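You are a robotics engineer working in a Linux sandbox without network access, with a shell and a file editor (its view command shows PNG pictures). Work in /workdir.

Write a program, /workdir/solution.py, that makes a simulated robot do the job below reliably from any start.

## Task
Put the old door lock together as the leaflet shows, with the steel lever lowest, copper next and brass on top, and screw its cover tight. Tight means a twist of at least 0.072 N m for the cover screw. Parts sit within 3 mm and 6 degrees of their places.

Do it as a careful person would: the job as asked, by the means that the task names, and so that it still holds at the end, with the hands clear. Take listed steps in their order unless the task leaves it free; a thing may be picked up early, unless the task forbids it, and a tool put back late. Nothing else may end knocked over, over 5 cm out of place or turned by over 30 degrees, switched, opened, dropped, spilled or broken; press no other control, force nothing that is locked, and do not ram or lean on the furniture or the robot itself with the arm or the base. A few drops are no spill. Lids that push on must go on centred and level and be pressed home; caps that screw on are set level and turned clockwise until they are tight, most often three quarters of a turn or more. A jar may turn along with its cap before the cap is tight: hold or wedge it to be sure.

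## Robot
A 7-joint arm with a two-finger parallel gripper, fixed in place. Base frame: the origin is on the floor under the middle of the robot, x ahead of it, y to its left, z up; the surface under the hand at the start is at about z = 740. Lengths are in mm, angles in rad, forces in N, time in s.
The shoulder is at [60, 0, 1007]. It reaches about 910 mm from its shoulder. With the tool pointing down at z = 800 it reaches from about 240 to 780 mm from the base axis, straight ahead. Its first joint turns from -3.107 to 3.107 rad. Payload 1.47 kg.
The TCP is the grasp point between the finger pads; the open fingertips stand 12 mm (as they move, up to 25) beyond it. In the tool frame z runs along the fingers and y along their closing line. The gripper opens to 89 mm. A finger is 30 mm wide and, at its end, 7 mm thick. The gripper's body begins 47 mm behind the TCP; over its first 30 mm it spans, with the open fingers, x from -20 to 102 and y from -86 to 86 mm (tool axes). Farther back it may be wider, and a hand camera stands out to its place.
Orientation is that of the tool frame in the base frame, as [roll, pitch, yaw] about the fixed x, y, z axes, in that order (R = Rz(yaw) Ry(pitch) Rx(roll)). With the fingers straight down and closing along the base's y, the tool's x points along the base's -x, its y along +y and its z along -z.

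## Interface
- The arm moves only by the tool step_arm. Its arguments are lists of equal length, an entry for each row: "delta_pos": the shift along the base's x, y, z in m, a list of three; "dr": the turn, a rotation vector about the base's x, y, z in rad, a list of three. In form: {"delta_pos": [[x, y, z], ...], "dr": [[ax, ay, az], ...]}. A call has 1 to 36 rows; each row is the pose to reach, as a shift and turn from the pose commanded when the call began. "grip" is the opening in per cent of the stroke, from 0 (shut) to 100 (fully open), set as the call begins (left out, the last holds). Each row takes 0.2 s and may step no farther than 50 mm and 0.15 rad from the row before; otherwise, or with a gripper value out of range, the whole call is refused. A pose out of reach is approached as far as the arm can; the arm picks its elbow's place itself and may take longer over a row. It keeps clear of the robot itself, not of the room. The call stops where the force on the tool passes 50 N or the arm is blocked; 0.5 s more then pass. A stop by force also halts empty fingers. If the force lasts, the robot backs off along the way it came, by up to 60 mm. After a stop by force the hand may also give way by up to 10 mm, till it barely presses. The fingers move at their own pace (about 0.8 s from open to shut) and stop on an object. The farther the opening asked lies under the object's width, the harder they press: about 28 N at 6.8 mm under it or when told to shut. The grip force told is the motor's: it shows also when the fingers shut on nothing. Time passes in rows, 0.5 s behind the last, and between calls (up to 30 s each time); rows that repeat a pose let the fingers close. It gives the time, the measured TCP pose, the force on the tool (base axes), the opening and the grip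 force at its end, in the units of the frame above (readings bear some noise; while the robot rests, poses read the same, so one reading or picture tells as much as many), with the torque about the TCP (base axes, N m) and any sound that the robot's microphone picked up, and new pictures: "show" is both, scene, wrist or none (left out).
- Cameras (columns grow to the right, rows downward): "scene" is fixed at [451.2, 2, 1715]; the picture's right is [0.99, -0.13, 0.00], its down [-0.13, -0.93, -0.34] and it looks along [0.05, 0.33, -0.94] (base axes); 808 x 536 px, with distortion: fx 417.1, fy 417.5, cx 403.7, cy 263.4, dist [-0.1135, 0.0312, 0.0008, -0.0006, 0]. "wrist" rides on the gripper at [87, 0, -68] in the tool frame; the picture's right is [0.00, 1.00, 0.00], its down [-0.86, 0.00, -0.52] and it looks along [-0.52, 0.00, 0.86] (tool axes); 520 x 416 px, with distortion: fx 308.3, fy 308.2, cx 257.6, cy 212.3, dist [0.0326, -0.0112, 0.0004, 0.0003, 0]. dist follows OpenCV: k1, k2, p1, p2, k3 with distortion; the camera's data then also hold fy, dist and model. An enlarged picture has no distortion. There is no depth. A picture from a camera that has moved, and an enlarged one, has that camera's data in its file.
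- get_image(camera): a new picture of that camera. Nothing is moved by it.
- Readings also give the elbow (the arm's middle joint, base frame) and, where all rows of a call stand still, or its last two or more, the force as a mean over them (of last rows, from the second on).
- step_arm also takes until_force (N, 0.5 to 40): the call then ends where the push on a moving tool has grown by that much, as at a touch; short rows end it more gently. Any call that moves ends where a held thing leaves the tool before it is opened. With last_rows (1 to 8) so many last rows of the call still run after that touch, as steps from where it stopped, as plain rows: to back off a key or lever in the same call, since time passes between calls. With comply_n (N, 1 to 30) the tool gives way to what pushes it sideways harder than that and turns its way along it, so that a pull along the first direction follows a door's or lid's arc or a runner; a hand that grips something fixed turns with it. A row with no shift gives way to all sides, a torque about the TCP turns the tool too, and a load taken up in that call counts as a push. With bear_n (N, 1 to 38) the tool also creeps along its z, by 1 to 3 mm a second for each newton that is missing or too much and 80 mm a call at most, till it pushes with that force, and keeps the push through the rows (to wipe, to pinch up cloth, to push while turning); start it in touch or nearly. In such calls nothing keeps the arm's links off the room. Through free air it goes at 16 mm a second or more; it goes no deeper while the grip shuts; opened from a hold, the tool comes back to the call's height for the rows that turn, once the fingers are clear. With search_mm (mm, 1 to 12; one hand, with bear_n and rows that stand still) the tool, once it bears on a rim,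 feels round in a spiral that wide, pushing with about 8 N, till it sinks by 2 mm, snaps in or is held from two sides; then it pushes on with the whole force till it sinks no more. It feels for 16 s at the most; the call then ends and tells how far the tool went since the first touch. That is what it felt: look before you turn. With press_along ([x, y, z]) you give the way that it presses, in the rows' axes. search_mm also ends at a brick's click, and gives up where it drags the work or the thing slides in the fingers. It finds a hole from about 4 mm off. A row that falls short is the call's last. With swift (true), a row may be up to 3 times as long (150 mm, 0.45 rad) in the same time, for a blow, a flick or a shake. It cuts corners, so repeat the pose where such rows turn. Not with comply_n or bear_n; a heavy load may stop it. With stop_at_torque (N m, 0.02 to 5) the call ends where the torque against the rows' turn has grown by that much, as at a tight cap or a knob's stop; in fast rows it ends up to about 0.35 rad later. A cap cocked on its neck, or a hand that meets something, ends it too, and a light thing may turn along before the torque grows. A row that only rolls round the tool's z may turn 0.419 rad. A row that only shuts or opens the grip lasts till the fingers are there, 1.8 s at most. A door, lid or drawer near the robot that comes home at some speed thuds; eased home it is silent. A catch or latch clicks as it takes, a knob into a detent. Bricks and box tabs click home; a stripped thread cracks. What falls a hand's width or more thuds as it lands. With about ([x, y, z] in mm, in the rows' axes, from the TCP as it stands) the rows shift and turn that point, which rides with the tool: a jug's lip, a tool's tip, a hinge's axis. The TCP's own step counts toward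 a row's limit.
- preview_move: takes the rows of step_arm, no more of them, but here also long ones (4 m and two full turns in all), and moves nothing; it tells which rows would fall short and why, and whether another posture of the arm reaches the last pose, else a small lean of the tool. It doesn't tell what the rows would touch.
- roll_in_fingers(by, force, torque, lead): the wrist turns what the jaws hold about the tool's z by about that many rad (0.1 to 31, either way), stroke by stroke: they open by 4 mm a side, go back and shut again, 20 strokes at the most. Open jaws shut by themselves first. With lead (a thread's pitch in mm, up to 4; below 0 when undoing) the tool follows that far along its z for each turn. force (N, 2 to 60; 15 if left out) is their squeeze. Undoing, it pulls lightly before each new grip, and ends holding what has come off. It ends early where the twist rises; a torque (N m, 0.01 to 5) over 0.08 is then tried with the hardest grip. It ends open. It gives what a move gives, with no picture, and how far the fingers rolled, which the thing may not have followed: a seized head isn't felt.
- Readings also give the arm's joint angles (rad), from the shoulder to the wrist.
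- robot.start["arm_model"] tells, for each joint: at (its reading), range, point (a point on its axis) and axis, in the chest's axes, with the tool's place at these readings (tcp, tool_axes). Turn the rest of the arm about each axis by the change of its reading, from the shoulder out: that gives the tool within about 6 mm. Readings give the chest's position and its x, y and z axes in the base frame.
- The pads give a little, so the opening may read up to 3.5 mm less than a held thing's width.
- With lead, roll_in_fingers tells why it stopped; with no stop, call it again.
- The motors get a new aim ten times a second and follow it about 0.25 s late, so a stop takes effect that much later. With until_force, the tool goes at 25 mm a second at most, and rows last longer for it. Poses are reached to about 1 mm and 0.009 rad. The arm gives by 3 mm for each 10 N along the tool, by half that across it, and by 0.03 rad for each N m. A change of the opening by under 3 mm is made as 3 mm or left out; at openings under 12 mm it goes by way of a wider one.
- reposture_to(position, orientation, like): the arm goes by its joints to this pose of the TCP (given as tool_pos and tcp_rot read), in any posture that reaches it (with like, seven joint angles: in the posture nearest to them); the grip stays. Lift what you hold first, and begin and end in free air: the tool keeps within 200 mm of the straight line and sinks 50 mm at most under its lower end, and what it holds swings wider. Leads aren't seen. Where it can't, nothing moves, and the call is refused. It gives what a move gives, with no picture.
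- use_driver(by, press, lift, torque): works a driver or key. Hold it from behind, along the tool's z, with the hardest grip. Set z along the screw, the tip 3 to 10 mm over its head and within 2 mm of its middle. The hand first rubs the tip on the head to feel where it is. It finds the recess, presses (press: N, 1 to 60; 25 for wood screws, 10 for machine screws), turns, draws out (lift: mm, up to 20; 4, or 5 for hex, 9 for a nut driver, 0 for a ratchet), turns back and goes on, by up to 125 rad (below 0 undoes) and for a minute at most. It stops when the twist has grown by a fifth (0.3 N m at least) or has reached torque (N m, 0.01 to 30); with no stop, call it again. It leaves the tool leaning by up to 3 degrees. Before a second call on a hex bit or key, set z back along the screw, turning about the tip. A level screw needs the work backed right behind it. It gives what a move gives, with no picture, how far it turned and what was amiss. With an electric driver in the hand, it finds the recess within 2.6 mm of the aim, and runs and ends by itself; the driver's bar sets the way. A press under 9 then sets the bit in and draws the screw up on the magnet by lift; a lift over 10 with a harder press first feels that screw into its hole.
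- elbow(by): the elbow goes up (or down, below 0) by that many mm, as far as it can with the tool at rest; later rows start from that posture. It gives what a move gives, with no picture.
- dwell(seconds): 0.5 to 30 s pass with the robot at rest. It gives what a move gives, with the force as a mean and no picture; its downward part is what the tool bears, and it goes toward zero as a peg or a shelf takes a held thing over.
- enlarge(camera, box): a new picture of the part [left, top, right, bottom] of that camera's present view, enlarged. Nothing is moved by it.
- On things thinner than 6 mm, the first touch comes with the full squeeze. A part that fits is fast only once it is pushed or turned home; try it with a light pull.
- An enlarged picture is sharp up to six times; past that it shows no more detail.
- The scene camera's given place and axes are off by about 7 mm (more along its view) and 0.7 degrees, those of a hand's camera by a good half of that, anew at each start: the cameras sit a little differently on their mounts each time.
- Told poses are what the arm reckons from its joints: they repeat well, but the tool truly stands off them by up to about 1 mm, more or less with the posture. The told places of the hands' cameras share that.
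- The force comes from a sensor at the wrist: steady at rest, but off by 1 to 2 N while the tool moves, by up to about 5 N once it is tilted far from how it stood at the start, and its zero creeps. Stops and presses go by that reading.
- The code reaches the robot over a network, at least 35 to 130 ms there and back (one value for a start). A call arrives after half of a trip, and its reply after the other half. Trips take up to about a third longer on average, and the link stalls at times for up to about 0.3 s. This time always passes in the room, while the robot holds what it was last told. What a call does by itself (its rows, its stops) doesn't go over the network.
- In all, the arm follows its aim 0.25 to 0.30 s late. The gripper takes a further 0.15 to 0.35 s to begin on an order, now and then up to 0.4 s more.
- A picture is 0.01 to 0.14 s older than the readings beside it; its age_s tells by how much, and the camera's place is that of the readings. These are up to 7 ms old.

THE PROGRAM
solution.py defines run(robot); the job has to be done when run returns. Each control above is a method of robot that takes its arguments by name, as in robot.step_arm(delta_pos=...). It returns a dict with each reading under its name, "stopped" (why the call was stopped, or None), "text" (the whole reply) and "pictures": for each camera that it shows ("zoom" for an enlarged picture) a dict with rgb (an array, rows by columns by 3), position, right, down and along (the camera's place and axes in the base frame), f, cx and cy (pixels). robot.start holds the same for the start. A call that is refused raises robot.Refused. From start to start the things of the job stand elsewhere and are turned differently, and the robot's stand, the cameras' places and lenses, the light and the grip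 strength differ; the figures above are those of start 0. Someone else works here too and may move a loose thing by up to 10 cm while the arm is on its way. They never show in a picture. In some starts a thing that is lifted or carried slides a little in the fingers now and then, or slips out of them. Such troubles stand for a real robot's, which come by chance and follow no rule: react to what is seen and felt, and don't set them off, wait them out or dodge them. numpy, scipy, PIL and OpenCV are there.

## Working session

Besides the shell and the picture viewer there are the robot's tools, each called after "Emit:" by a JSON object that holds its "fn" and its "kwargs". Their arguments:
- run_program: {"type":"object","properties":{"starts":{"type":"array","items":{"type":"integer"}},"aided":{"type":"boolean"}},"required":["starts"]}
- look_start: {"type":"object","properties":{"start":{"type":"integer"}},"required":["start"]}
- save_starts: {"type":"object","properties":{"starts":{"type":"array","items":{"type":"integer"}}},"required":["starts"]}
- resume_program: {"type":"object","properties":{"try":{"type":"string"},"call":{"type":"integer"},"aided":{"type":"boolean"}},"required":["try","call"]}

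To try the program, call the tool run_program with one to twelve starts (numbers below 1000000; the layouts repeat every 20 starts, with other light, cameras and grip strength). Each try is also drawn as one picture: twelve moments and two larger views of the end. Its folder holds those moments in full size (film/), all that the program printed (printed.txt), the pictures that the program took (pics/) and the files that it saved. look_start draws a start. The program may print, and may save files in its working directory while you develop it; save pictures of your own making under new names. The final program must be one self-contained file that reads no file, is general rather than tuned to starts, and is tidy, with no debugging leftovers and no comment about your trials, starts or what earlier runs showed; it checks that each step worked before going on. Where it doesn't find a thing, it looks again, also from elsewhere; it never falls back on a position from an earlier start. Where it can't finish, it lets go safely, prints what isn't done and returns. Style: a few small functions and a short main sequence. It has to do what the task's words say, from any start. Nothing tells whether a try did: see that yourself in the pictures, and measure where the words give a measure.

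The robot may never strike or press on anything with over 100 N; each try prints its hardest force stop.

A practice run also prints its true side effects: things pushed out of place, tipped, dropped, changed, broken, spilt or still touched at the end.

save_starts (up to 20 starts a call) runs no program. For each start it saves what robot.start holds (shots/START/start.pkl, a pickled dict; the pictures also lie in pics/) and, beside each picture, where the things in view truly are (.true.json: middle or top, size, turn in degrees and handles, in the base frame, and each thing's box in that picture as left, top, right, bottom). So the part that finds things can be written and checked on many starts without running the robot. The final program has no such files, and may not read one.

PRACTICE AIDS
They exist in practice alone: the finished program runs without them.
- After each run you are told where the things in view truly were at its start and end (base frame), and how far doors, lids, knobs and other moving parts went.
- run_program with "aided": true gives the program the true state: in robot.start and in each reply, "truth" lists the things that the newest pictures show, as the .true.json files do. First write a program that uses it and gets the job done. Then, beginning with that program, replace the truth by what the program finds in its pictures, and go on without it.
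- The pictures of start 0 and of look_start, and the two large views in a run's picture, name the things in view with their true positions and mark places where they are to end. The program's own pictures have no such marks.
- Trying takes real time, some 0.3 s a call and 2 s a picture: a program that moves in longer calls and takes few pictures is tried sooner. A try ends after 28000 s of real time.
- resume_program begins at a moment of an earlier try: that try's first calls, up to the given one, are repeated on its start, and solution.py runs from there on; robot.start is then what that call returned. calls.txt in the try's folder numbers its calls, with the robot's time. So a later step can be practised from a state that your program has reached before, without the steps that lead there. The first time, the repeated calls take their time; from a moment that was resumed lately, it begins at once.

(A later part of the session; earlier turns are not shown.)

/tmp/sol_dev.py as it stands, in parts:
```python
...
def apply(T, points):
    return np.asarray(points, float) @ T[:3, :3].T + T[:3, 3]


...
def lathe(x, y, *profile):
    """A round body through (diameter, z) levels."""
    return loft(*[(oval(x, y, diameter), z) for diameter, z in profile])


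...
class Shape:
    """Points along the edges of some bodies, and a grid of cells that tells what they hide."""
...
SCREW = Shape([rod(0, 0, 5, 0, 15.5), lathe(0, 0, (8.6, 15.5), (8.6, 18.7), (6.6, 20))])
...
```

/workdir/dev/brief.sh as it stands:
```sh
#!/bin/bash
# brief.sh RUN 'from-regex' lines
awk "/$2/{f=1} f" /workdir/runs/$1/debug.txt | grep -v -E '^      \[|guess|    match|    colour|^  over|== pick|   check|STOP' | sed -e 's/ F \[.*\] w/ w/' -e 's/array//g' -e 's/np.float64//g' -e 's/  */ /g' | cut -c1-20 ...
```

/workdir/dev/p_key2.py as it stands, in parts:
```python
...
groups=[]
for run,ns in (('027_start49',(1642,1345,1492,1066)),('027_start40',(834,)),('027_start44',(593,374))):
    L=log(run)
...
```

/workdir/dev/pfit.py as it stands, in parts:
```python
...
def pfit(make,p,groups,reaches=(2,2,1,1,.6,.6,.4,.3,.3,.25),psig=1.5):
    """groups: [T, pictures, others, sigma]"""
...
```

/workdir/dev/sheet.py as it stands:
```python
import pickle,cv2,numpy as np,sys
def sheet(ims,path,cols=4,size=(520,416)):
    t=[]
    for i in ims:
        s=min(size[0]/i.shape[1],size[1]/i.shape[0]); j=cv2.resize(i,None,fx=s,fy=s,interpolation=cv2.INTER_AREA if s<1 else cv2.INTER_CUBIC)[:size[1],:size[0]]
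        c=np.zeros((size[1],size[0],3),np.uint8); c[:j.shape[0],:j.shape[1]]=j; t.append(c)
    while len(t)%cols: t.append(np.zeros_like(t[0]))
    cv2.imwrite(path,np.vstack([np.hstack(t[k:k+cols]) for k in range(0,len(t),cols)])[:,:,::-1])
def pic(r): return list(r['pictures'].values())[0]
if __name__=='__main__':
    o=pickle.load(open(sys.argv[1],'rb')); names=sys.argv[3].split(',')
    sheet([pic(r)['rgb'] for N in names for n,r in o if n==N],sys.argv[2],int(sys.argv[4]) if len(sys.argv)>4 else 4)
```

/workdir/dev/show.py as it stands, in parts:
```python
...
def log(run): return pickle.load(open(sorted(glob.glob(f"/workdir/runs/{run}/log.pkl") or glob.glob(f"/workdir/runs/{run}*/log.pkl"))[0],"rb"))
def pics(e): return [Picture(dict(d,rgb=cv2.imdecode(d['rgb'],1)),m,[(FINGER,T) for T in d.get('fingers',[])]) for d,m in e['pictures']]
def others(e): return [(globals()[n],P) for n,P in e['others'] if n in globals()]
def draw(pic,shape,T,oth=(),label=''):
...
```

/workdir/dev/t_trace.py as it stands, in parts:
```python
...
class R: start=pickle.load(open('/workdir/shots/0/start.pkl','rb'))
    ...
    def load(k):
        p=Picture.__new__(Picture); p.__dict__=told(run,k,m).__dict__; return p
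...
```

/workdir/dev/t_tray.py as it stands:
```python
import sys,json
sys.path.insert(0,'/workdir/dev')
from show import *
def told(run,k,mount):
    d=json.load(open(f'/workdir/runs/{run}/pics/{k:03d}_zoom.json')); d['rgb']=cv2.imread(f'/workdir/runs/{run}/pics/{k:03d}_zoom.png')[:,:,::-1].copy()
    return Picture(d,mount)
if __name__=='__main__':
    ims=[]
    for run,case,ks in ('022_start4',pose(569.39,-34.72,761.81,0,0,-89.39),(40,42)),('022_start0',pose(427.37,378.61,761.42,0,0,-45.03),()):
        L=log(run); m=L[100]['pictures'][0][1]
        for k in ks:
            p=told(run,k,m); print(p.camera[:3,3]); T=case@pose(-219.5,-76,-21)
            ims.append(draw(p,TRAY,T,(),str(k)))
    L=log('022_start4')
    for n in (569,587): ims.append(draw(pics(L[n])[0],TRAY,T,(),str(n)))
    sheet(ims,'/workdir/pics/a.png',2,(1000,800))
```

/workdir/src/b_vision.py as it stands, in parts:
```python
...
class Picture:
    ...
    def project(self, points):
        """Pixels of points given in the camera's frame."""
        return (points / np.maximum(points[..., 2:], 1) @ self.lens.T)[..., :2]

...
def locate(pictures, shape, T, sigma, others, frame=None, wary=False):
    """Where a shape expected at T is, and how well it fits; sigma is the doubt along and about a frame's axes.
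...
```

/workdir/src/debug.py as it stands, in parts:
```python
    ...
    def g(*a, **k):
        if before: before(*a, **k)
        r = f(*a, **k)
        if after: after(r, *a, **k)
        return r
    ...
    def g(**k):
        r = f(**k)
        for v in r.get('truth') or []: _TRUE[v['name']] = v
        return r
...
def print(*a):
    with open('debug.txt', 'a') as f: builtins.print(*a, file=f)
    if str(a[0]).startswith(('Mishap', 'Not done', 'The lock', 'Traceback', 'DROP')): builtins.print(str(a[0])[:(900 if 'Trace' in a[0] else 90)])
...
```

View /workdir/pics/a.png

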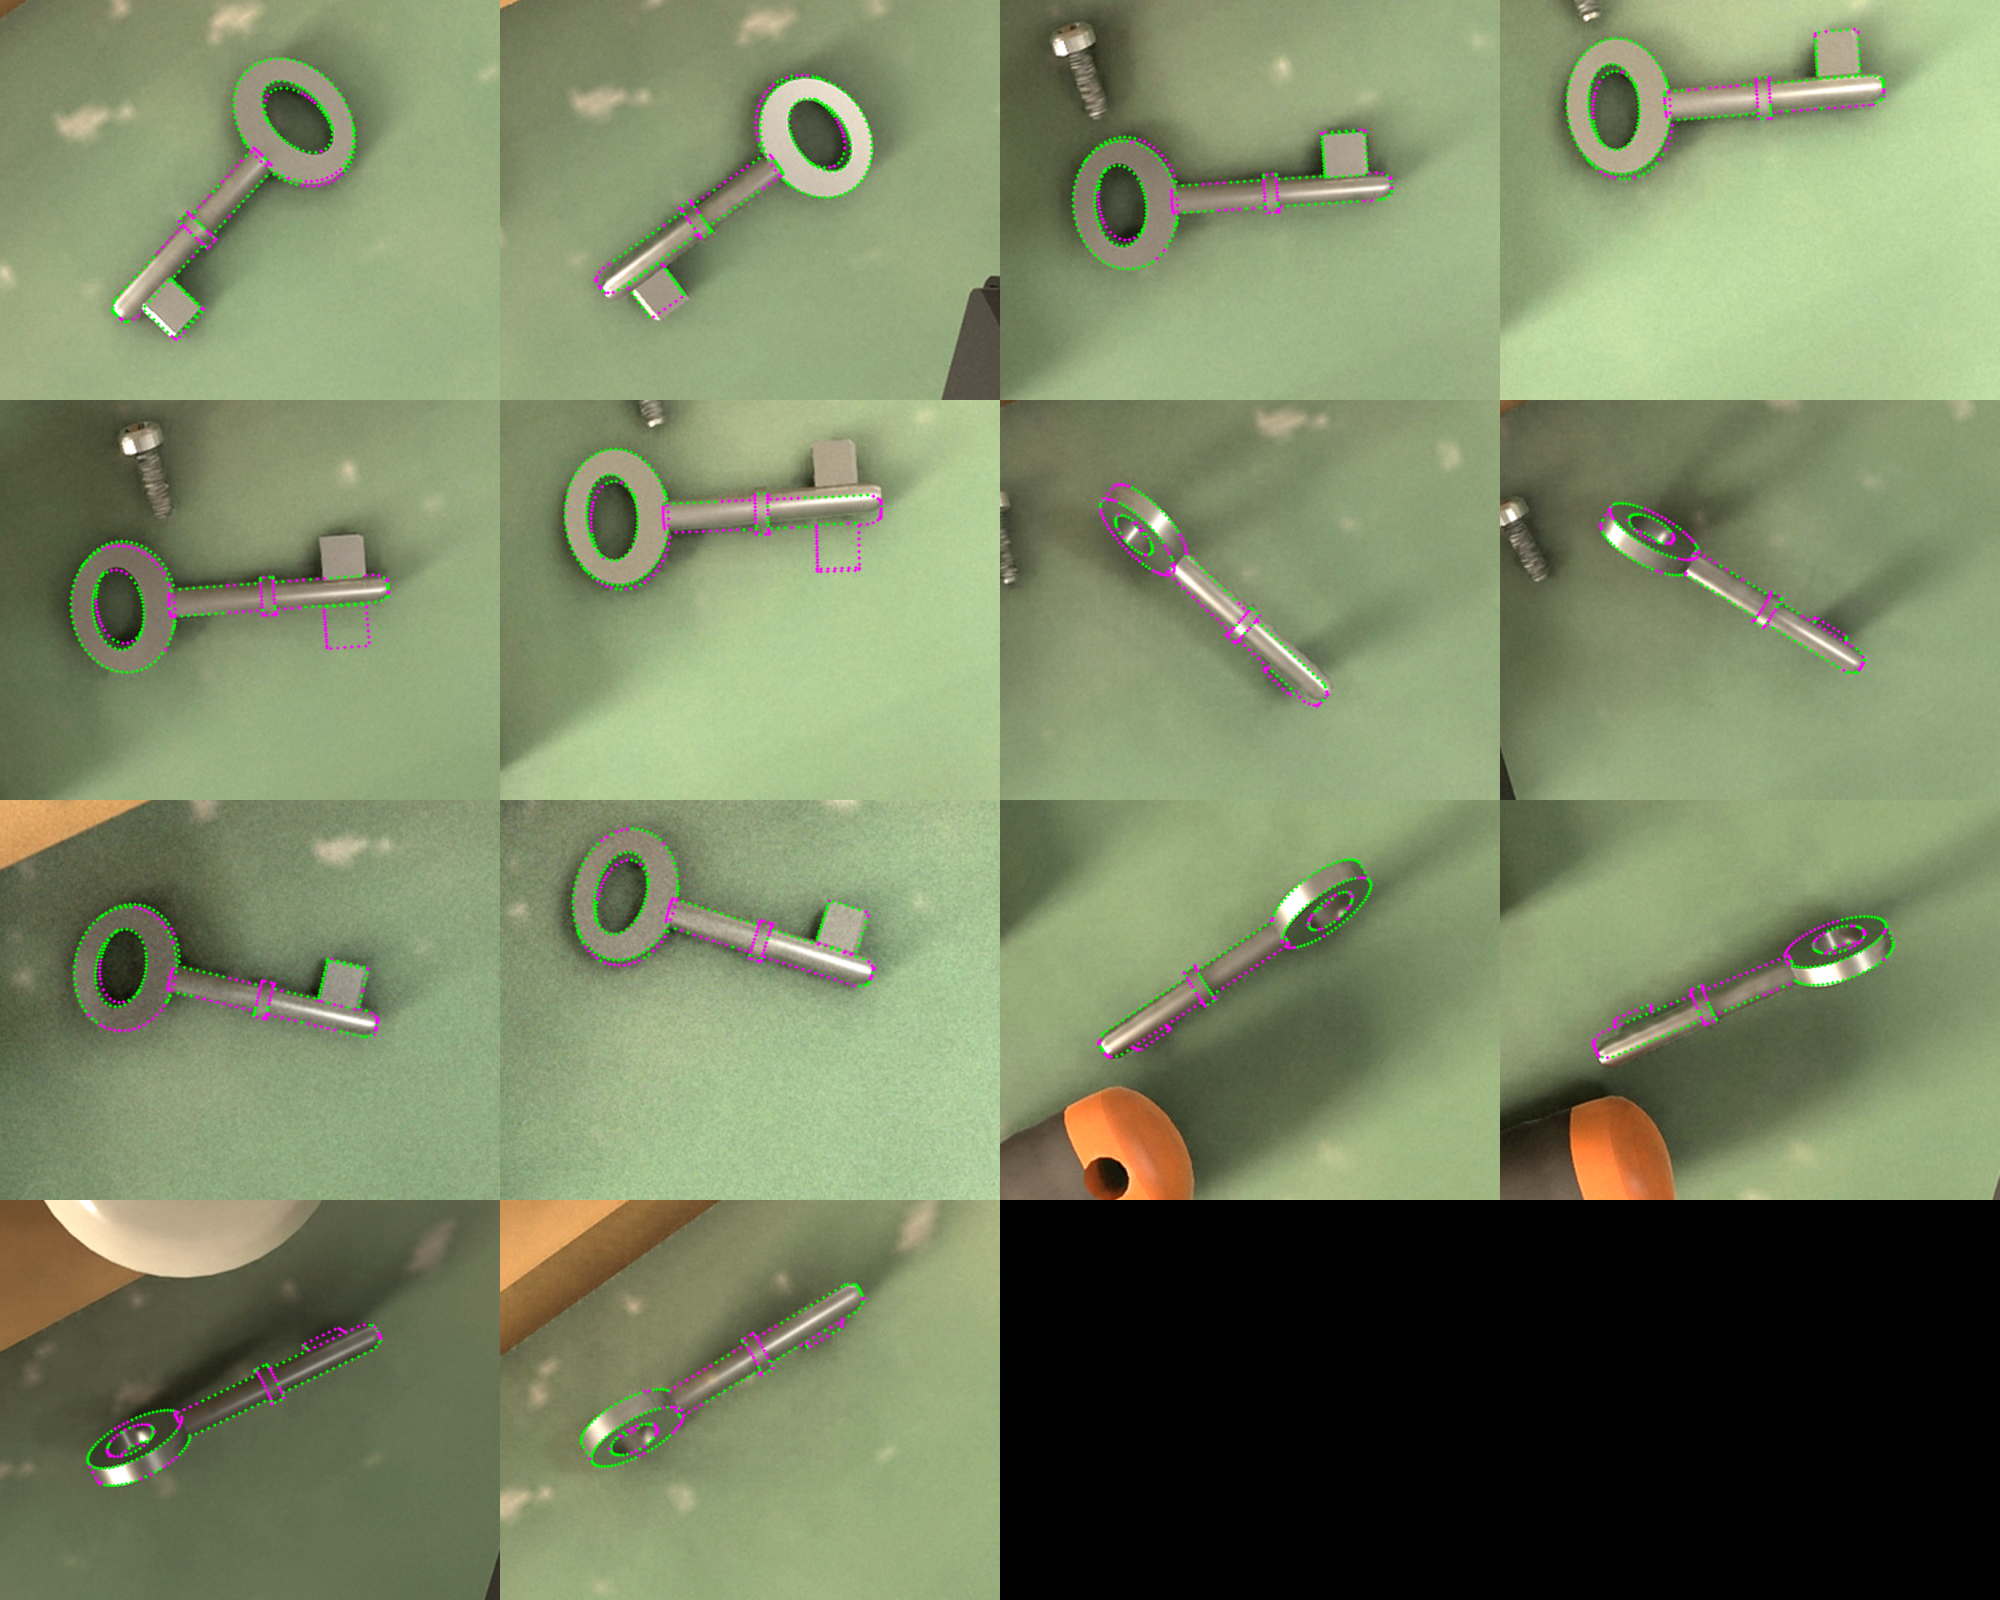

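```bash
cd /workdir/dev; for s in 40 44 46 49; do echo "#### $s"; ./brief.sh 027_start$s 'DROP screw' 70 | grep -v -E 'unwind| ->|held' | cut -c1-220 | awk '/DROP key/{exit} {print}' | head -32; done
```

```text
#### 40
DROP screw share 0.75 at [ 3. 15. 55.]
Mishap with the screw: released
 changes [ 3. 15.] [[0, 10], [-64, 50], [-64, -146], [-248, -54]]
 inspected screw 0.37 (([435.5, 386.8, 785.1]), 'up', ([-0.92, 0.34, 0.21]), -139, 'log', 248) [([436.0, 389.0, 784.0], 83.0, 'tilt', 81, [776.0, 792.0])]
 inspected screw 0.32 (([418.8, 479.3, 782.9]), 'up', ([-0.98, -0.18, 0.07]), -24, 'log', 358) [([436.0, 389.0, 784.0], 83.0, 'tilt', 81, [776.0, 792.0])]
 plan pinch 5 tip [ 3. -3. 17.] pitch -36 slant 20 roll -62 play 9 clash [0, 2, 15] up [-0.92 0.34 0.21]
 lowered 2.46 [-1.15 -0.21] t 401.0 w 13.4
 shut 0.0
Mishap with the screw: the fingers did not shut on it
 changes [-2. 12.] [[-4, 10], [-64, 50]]
 inspected screw 0.36 (([435.7, 387.1, 784.5]), 'up', ([-0.99, -0. , 0.16]), 158, 'log', 472) [([436.0, 390.0, 784.0], 101.0, 'tilt', 81, [777.0, 791.0])]
 inspected screw 0.19 (([418.2, 479.1, 783.5]), 'up', ([-0.06, 0.31, -0.95]), 118, 'log', 558) [([436.0, 390.0, 784.0], 101.0, 'tilt', 81, [777.0, 791.0])]
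 plan pinch 5 tip [ 0. 8. 17.] pitch 54 slant 0 roll 119 play 5 clash [2, 5, 29] up [-0.99 -0. 0.16]
Mishap with the screw: it was no longer where it had been seen
 changes [-2. 13.] [[-4, 10], [-84, -146]]
 inspected screw 0.34 (([436. , 386.9, 784.4]), 'up', ([-0.86, -0.5 , 0.13]), 83, 'log', 680) [([436.0, 390.0, 784.0], 101.0, 'tilt', 81, [777.0, 791.0])]
 plan pinch 5 tip [ 0. 7. -1.] pitch 36 slant 15 roll -55 play 9 clash [0, 4, 21] up [-0.86 -0.5 0.13]
Mishap with the screw: it was no longer where it had been seen
Not done: too many mishaps with the screw
 plan WORK 4 tip [ 0. 0. 48.] pitch 0 slant 0 roll 113 play 9 clash [0, 0, 0] up [ 0. -0.01 1. ]
 lowered -0.36 [-0.31 -0.79] t 633.4 w 12.5
 shut 3.8
== put key 637.3
#### 44
DROP screw share 0.82 at [-8. 13. 55.]
Mishap with the screw: released
 changes [-8. 13.] [[-12, 2], [-80, -170], [-12, -154], [84, -30]]
 inspected screw 0.6 (([583. , -25.6, 791.2]), 'up', ([0.01, 0.01, 1. ]), 169, 'log', 242) [([584.0, -26.0, 790.0], 30.0, 'tilt', 0, [780.0, 800.0])]
 plan WORK 8.6 tip [ 0. 0. 13.] pitch 0 slant 0 roll 6 play 9 clash [0, 6, 14] up [0.01 0.01 1. ]
 lowered 0.50 [0.27 0.43] t 320.3 w 17.2
 shut 9.2
== put screw 324.1
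 lowered -0.59 [-0.59 -0.02] t 338.5 w 9.2
 plan WORK 4 tip [ 0. 0. 48.] pitch 0 slant 0 roll 113 play 9 clash [0, 0, 0] up [ 0. -0. 1.]
 lowered -0.34 [-0.41 -0.17] t 354.6 w 14.0
 shut 3.9
== put key 358.4
#### 46
DROP screw share 0.64 at [31. 19. 56.]
Mishap with the screw: released
 changes [31. 19.] [[28, 6], [252, 54]]
 inspected screw 0.49 (([457.3, 371.6, 784.6]), 'up', ([-0.98, -0.18, 0.11]), 76, 'log', 294) [([456.0, 370.0, 784.0], 35.0, 'tilt', 81, [776.0, 792.0])]
 plan GRAB 20.6 tip [ 3. 1. 10.] pitch 0 slant 0 roll -19 play 9 clash [0, 0, 107] up [-0.98 -0.18 0.11]
 lowered -1.03 [-0.18 0.79] t 370.0 w 30.0
 shut 21.3
== lay screw at [200. -40.] -95 tilt 80 fall 0 lean -9 roll 86 rest [-0.99 -0. 0.11]
 lowered 1.72 [-0.3 0.53] t 389.0 w 20.7
 changes [200. -40.] [[200, -38], [28, -42], [76, 34], [-48, -46]]
 inspected screw 0.46 (([543.3, 208.9, 744.3]), 'up', ([-0.99, -0. , 0.11]), -135, 'log', 430) [([543.0, 209.0, 743.0], 122.0, 'tilt', 81, [736.0, 751.0])]
 inspected screw 0.3 (([404. , 353.2, 792.6]), 'up', ([-0.98, 0.18, 0.1 ]), -162, 'log', 512) [([543.0, 209.0, 743.0], 122.0, 'tilt', 81, [736.0, 751.0])]
 inspected screw 0.11 (([526.1, 364. , 770.2]), 'up', ([0.35, 0.45, 0.82]), -154, 'log', 618) [([543.0, 209.0, 743.0], 122.0, 'tilt', 81, [736.0, 751.0])]
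 inspected screw 0.56 (([381.2, 391. , 790.8]), 'up', ([-0.93, 0.35, 0.09]), -146, 'log', 732) [([543.0, 209.0, 743.0], 122.0, 'tilt', 81, [736.0, 751.0])]
 plan pinch 8.6 tip [-7. -7. 12.] pitch 63 slant 20 roll -77 play 9 clash [0, 0, 0] up [-0.93 0.35 0.09]
 lowered -2.95 [-2.35 -0.58] t 554.4 w 18.1
 shut 0.0
Mishap with the screw: the fingers did not shut on it
 changes [-42. -25.] [[-48, -42], [-56, 50], [196, -38], [76, 34]]
 inspected screw 0.54 (([381.1, 390.8, 790.8]), 'up', ([-0.98, 0.17, -0.02]), -127, 'log', 854) [([543.0, 209.0, 743.0], 122.0, 'tilt', 81, [736.0, 751.0])]
 plan pinch 8.6 tip [-0. -4. 18.] pitch 0 slant -10 roll 89 play 9 clash [0, 0, 0] up [-0.98 0.17 -0.02]
 lowered -2.91 [-0.35 -0.43] t 643.3 w 17.7
 shut 0.0
Mishap with the screw: the fingers did not shut on it
 changes [-42. -25.] [[-48, -42], [-40, -6], [8, -46], [64, 34]]
 inspected screw 0.54 (([381.2, 391. , 790.5]), 'up', ([-0.87, 0.49, -0.03]), -131, 'log', 972) [([543.0, 209.0, 743.0], 122.0, 'tilt', 81, [736.0, 751.0])]
 plan pinch 8.6 tip [-0. -4. 18.] pitch 0 slant -15 roll -90 play 9 clash [0, 0, 0] up [-0.87 0.49 -0.03]
 lowered -2.41 [-0.29 0.18] t 731.4 w 17.3
 shut 0.0
Mishap with the screw: the fingers did not shut on it
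Not done: too many mishaps with the screw
 plan WORK 4 tip [ 0. 0. 48.] pitch 0 slant 0 roll 113 play 9 clash [0, 0, 0] up [-0. -0.01 1. ]
#### 49
DROP screw share 0.12 at [145. 36. 55.]
Mishap with the screw: released
 changes [145. 36.] [[144, 42], [68, -34], [296, -34], [-12, -126]]
 inspected screw 0.43 (([555.8, 308.6, 765.1]), 'up', ([-1. , 0.03, 0.05]), 113, 'log', 307) [([559.0, 310.0, 767.0], -14.0, 'tilt', 81, [760.0, 774.0])]
 plan pinch 8.6 tip [-3. -3. 27.] pitch 36 slant -2 roll 49 play 9 clash [0, 0, 18] up [-1. 0.03 0.05]
 lowered 4.96 [ 3.35 -0.4 ] t 355.3 w 17.7
Mishap with the screw: something was in the way of the fingers
 changes [141. 42.] [[140, 42], [252, 50]]
 inspected screw 0.41 (([555.8, 308.5, 764.3]), 'up', ([-0.98, 0.18, 0.06]), 150, 'log', 447) [([559.0, 310.0, 767.0], -14.0, 'tilt', 81, [760.0, 774.0])]
 plan pinch 8.6 tip [ 0. 2. 26.] pitch 27 slant -10 roll 49 play 9 clash [0, 1, 13] up [-0.98 0.18 0.06]
 lowered 3.26 [1.32 0.31] t 453.0 w 17.1
 shut 0.0
Mishap with the screw: the fingers did not shut on it
 changes [141. 42.] [[140, 46], [84, -42], [-72, -162], [-52, -14]]
 inspected screw 0.43 (([557.2, 309.7, 765.8]), 'up', ([-0.86, 0.5 , 0.08]), 161, 'log', 592) [([560.0, 311.0, 767.0], -13.0, 'tilt', 81, [760.0, 774.0])]
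 plan pinch 8.6 tip [ 0. 1. 13.] pitch -18 slant 15 roll 45 play 9 clash [0, 0, 15] up [-0.86 0.5 0.08]
 lowered -1.82 [ 0.38 -0.12] t 569.5 w 17.7
 shut 9.3
== lay screw at [180. -20.] 5 tilt 83 fall 0 lean -21 roll -153 rest [-0. 0.99 0.11]
 lowered 2.51 [-0.75 0.01] t 597.8 w 9.3
 changes [180. -20.] [[180, -22], [252, 50], [-224, -102]]
 inspected screw 0.34 (([537.7, 234.7, 741.3]), 'up', ([-0.98, 0.01, 0.19]), -130, 'log', 721) [([540.0, 235.0, 743.0], 139.0, 'tilt', 80, [737.0, 750.0])]
 inspected screw 0.14 (([195.7, 459.6, 752.6]), 'up', ([ 0.01, 0.29, -0.96]), 73, 'log', 813) [([540.0, 235.0, 743.0], 139.0, 'tilt', 80, [737.0, 750.0])]
 plan pinch 8.6 tip [ 0. 10. 13.] pitch 63 slant 0 roll 26 play 9 clash [0, 0, 0] up [-0.98 0.01 0.19]
 lowered 3.02 [ 2.8 -0.19] t 717.9 w 17.1
 shut 8.7
== put screw 721.9
Mishap with the screw: the arm fell short
== put screw 727.1
 lowered 48.63 [ 1.37 -0.86] t 734.7 w 8.7
Not done: too many mishaps with the screw
 plan WORK 4 tip [ 0. 0. 48.] pitch 0 slant 0 roll 113 play 9 clash [0, 0, 0] up [ 0. -0. 1.]
```

```bash
cd /workdir/dev; cat > t_screw4.py <<'E'
from show import *
ims=[]
def crop(im,p,T,h=130):
    u=np.int32(2*p.project(apply(inv(p.camera)@T,SCREW.middle))); return cv2.copyMakeBorder(im,200,200,200,200,0)[u[1]+200-h*4//5:u[1]+200+h*4//5,u[0]+200-h:u[0]+200+h]
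for run,ns in (('027_start40',(248,472)),('027_start49',(307,447,721)),('027_start46',(430,294,732))):
  L=log(run)
  for n in ns:
    c=[e for e in L[n-12:n+1]]; e=max(c,key=lambda e:e['fit'])
    for p in pics(e): ims.append(cv2.putText(cv2.resize(crop(draw(p,SCREW,e['R'],others(e)),p,e['R']),(500,400),interpolation=cv2.INTER_CUBIC),f"{n} {e['fit']:.2f}",(8,30),0,1,(255,255,0),2))
sheet(ims,'/workdir/pics/a.png',4,(500,400))
E
python3 t_screw4.py
```

```text
(no output)
```

View /workdir/pics/a.png

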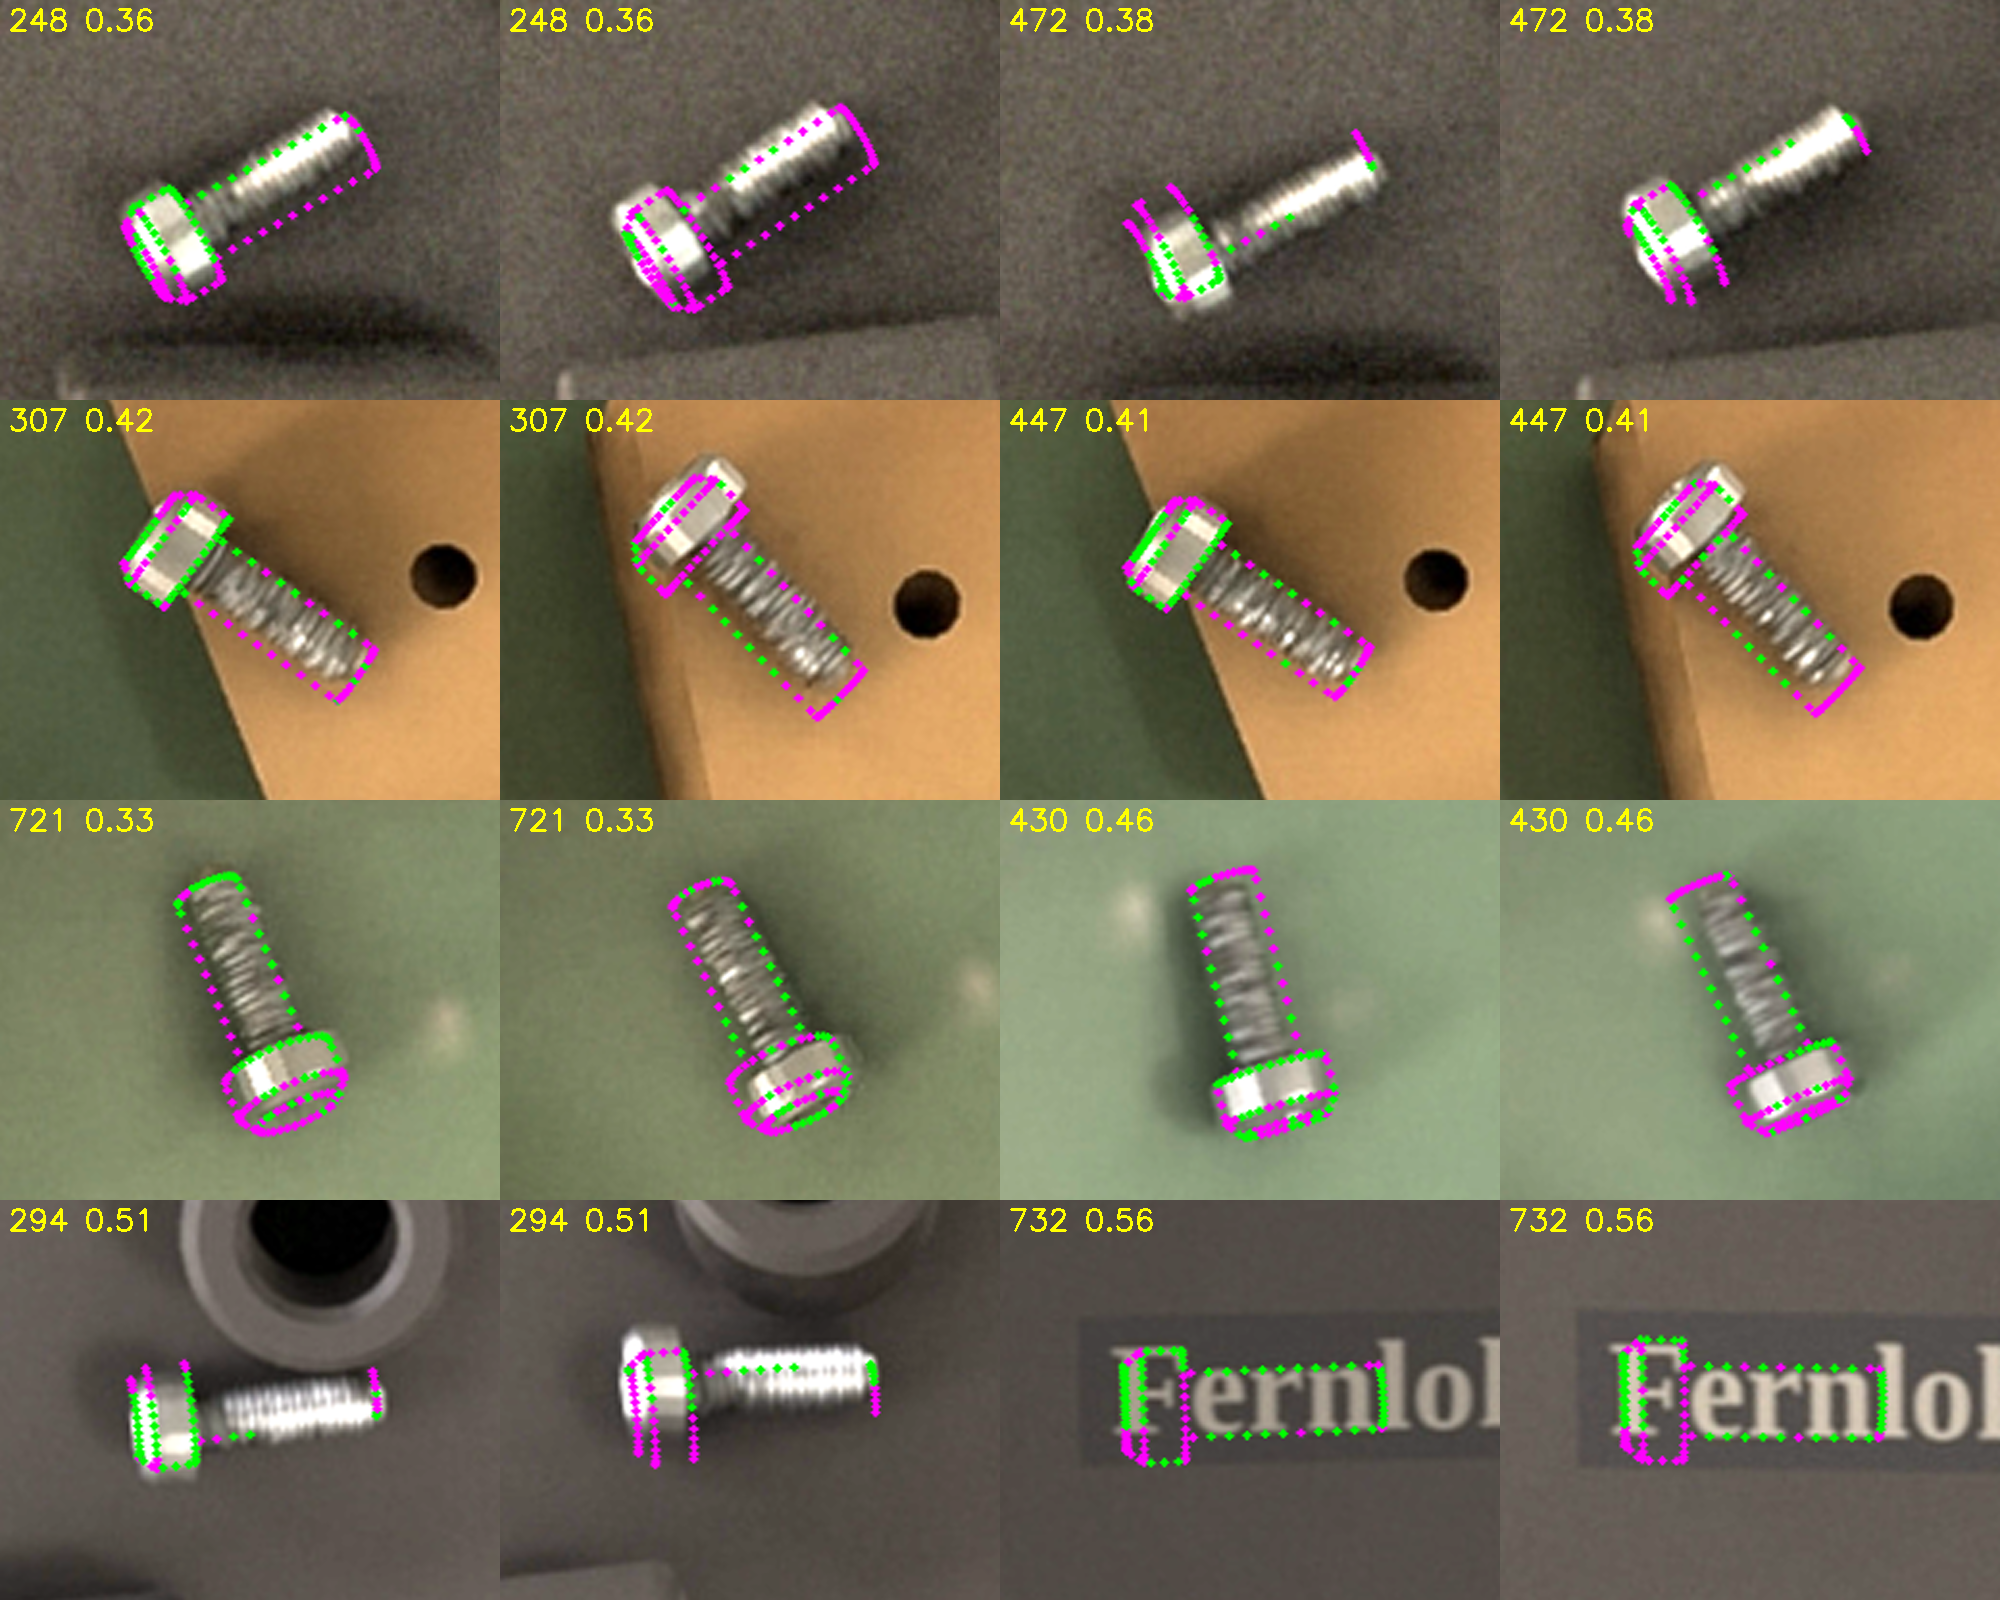

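```bash
cd /workdir/dev; cat > p_screw2.py <<'E'
from pfit import *
def make(d,tip,h0,h1,top,hd,td):
    return Shape([lathe(0,0,(d-1.2,tip),(d,tip+.8),(d,h0)),lathe(0,0,(hd,h0),(hd,h1),(td,top))])
p=dict(d=4,tip=0,h0=15.5,h1=18.7,top=20,hd=8.6,td=6.6)
S=make(**p); groups=[]
def crop(im,p,T,h=130):
    u=np.int32(2*p.project(apply(inv(p.camera)@T,SCREW.middle))); return cv2.copyMakeBorder(im,200,200,200,200,0)[u[1]+200-h*4//5:u[1]+200+h*4//5,u[0]+200-h:u[0]+200+h]
for run,ns in (('027_start40',(248,472)),('027_start49',(307,447,721,592)),('027_start46',(430,294))):
  L=log(run)
  for n in ns:
    e=max(L[n-12:n+1],key=lambda e:e['fit'])
    for q in pics(e):
        T,f=locate([q],S,e['R'],np.array([2,2,.3,1,1,4]),()); print(round(f,2),end=' ')
        groups.append([T,[q],(),np.array([1,1,.5,2,2,2]),np.array([0,0,10])])
ims=pfit(make,p,groups,reaches=(.6,.6,.4,.4,.3,.3,.25),psig=.7)
ims=[crop(im,g[1][0],g[0]) for im,g in zip(ims,groups)]
sheet(ims,'/workdir/pics/a.png',4,(400,320))
E
python3 p_screw2.py | head -3
```

```text
0.4 0.41 0.32 0.41 0.46 0.43 0.48 0.41 0.41 0.35 0.45 0.42 0.44 0.42 0.47 0.5 [0.4, 0.41, 0.42, 0.43, 0.42, 0.51, 0.47, 0.53, 0.47, 0.37, 0.48, 0.43, 0.45, 0.49, 0.56, 0.6]
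d=3.55(±0.14), tip=-0.19(±0.30), h0=15.54(±0.23), h1=18.69(±0.55), top=19.96(±0.23), hd=8.33(±0.33), td=6.50(±0.59)
[[ 0.03  0.16 -0.01  0.08  0.04  0.49]
```

View /workdir/pics/a.png

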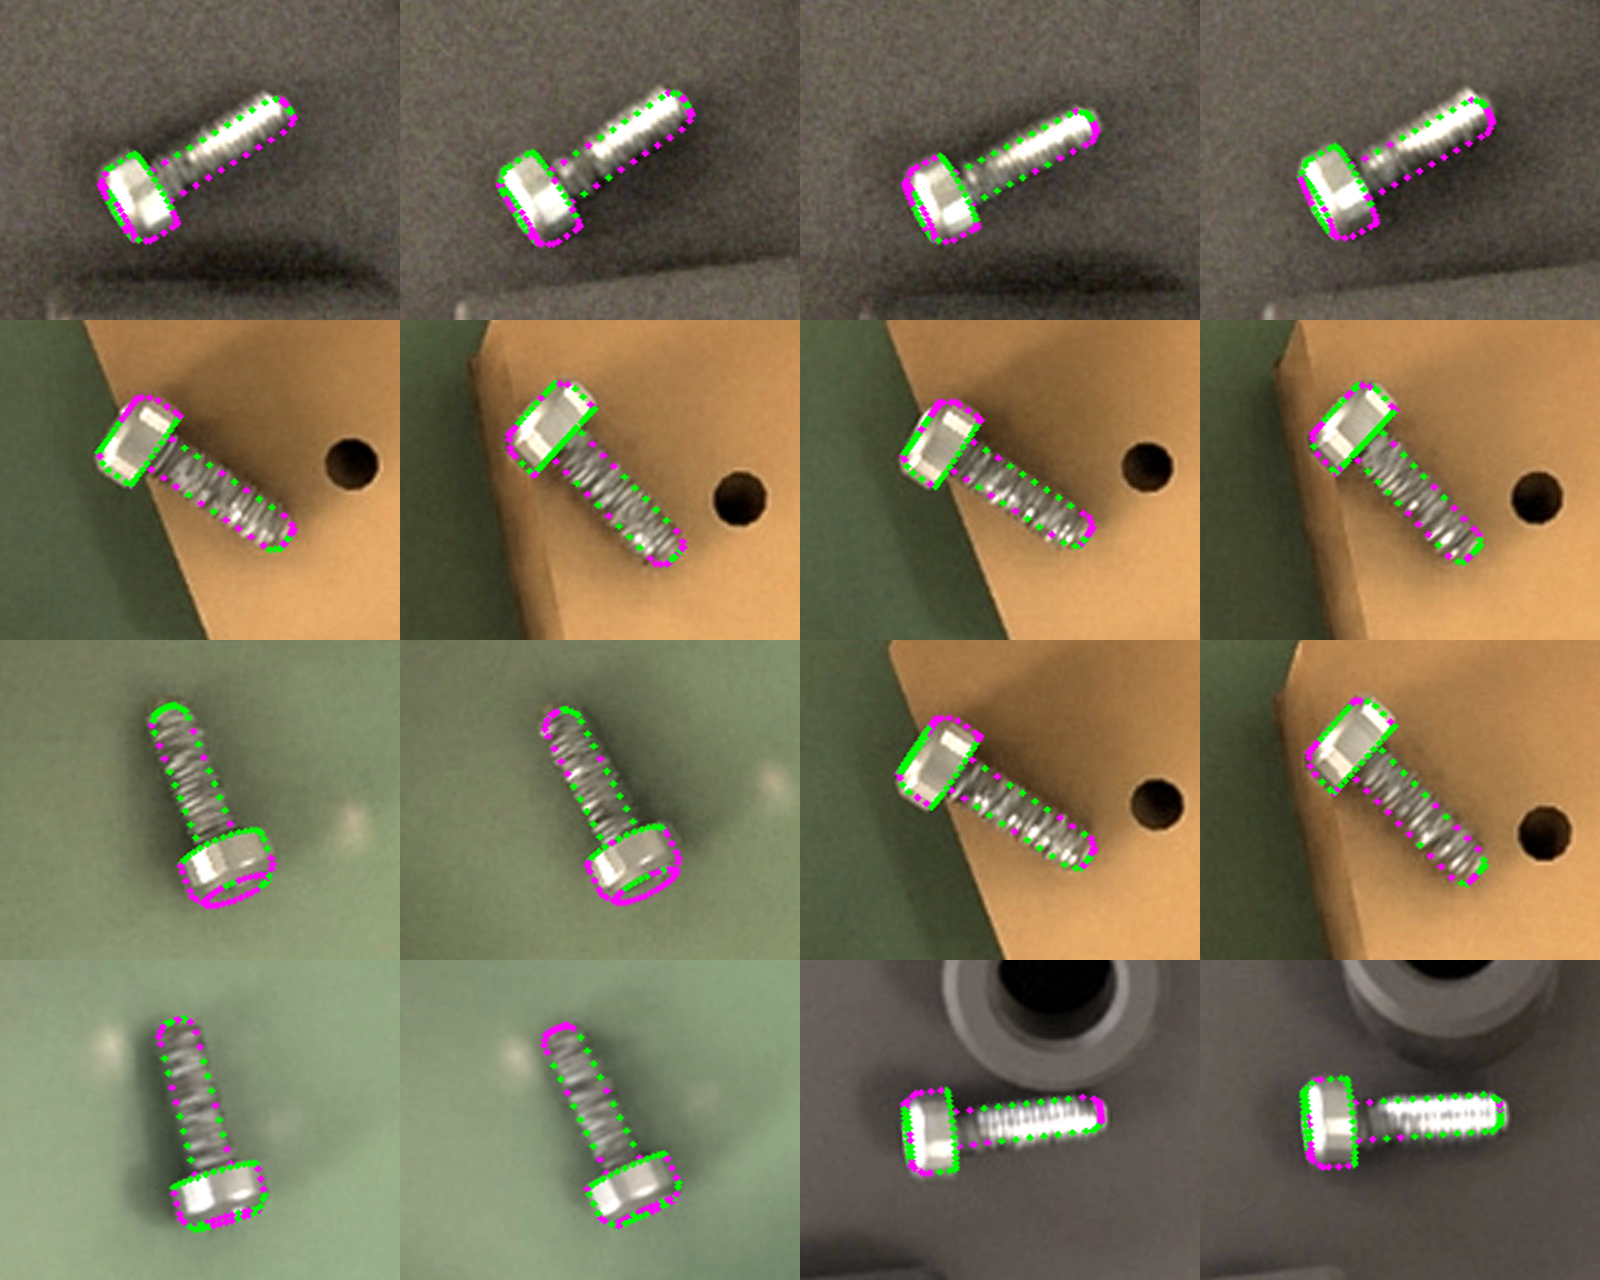

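```bash
cd /workdir/runs/027_start49; grep -n -A28 't 717.9' debug.txt | cut -c1-200; ls; awk '$0 ~ /7(19|2[0-9]|3[0-4])\.[0-9]/' calls.txt | cut -c1-400 | head -20; python3 - <<'E'
import pickle
s=pickle.load(open('/workdir/shots/0/start.pkl','rb'))
print(s['arm_model']['range'])
E
```

```text
1097:   lowered 3.02 [ 2.8  -0.19] t 717.9 F [0.5, 0.2, 0.9] M [-0.04, 0.05, 0.04] w 17.1
1098-   shut 8.7
1099-      [816] SCREW fit 0.75 at [181. -21.  22.] moved [0.22 0.34 0.31] [0.25 0.02 0.11] 0.1s
1100-      [817] SCREW fit 0.74 at [181. -21.  23.] moved [ 0.03 -0.1   0.3 ] [0.08 0.03 0.04] 0.1s
1101-      [818] SCREW fit 0.74 at [181. -21.  23.] moved [ 0.   -0.01  0.01] [-0.02  0.01  0.01] 0.1s
1102-      [819] SCREW fit 0.74 at [181. -21.  22.] moved [ 0.03  0.09 -0.09] [ 0.18  0.42 -0.1 ] 0.1s
1103-      [820] SCREW fit 0.76 at [181. -21.  22.] moved [0.03 0.05 0.01] [0.07 0.01 0.02] 0.1s
1104-   held [0.43 0.23 0.15] [-0.02  0.25 -0.11] t 721.9 F [0.7, -0.2, 0.2] M [-0.04, 0.06, 0.06] w 8.7
1105-== put screw 721.9
1106-Mishap with the screw: the arm fell short
1107-== put screw 727.1
1108-   lowered 48.63 [ 1.37 -0.86] t 734.7 F [0.2, -0.4, 0.4] M [0.1, 0.07, 0.01] w 8.7
1109-Not done: too many mishaps with the screw
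1110-== pick key 738.4
1111-   unwind [-2.424, -1.388, 1.773, 0.515, -1.812, -1.6, 2.548]
1112-       -> [0.73, -0.333, 0.08, 2.11, -0.014, 0.948, 0.091]
1113-   plan WORK 4 tip [ 0.  0. 48.] pitch 0 slant 0 roll 113 play 9 clash [0, 0, 0] up [ 0. -0.  1.]
1114-      [821] KEY fit 0.64 at [221.  38.  15.] moved [2.19 0.67 0.03] [ 0.   -0.    0.05] 0.2s
1115-      [822] KEY fit 0.65 at [222.  38.  15.] moved [ 0.33 -0.17  0.04] [-0.    0.   -0.08] 0.1s
1116-   lowered -0.04 [-0.45 -0.26] t 759.7 F [0.4, -0.5, 0.3] M [0.07, 0.06, 0.01] w 13.5
1117-   shut 3.9
1118-      [823] KEY fit 0.73 at [221.  37.  55.] moved [-0.   -0.43  0.05] [0.2  0.3  0.52] 0.1s
1119-      [824] KEY fit 0.74 at [221.  37.  56.] moved [-0.24 -0.12  0.64] [0.41 0.72 0.07] 0.2s
1120-      [825] KEY fit 0.75 at [221.  37.  56.] moved [-0.01  0.06  0.01] [-0.16  0.01  0.02] 0.1s
1121-      [826] KEY fit 0.76 at [221.  37.  56.] moved [-0.21 -0.05  0.54] [0.22 0.52 0.21] 0.2s
1122-      [827] KEY fit 0.77 at [221.  37.  56.] moved [-0.01  0.02  0.04] [-0.06  0.13 -0.03] 0.1s
1123-   held [ 0.   -0.43 -0.05] [-0.2   0.3  -0.52] t 763.9 F [0.3, -0.6, -0.2] M [0.08, 0.05, 0.01] w 3.9
1124-== put key 763.9
1125-DROP key share 0.18 at [194.  27.  68.]
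calls.txt
debug.txt
film
film.png
log.pkl
pics
printed.txt
solution.py
312 719.7 s step_arm
313 721.9 s step_arm
314 721.9 s enlarge
315 725.5 s step_arm
316 727.1 s step_arm
317 728.3 s step_arm
318 729.9 s step_arm
319 731.5 s step_arm
320 733.1 s step_arm
321 734.7 s step_arm
[[-3.05433, 3.05433], [-2.02458, 2.05949], [-3.05433, 3.05433], [-0.05236, 3.15905], [-3.05433, 3.05433], [-1.65806, 3.10669], [-3.05433, 3.05433]]
```

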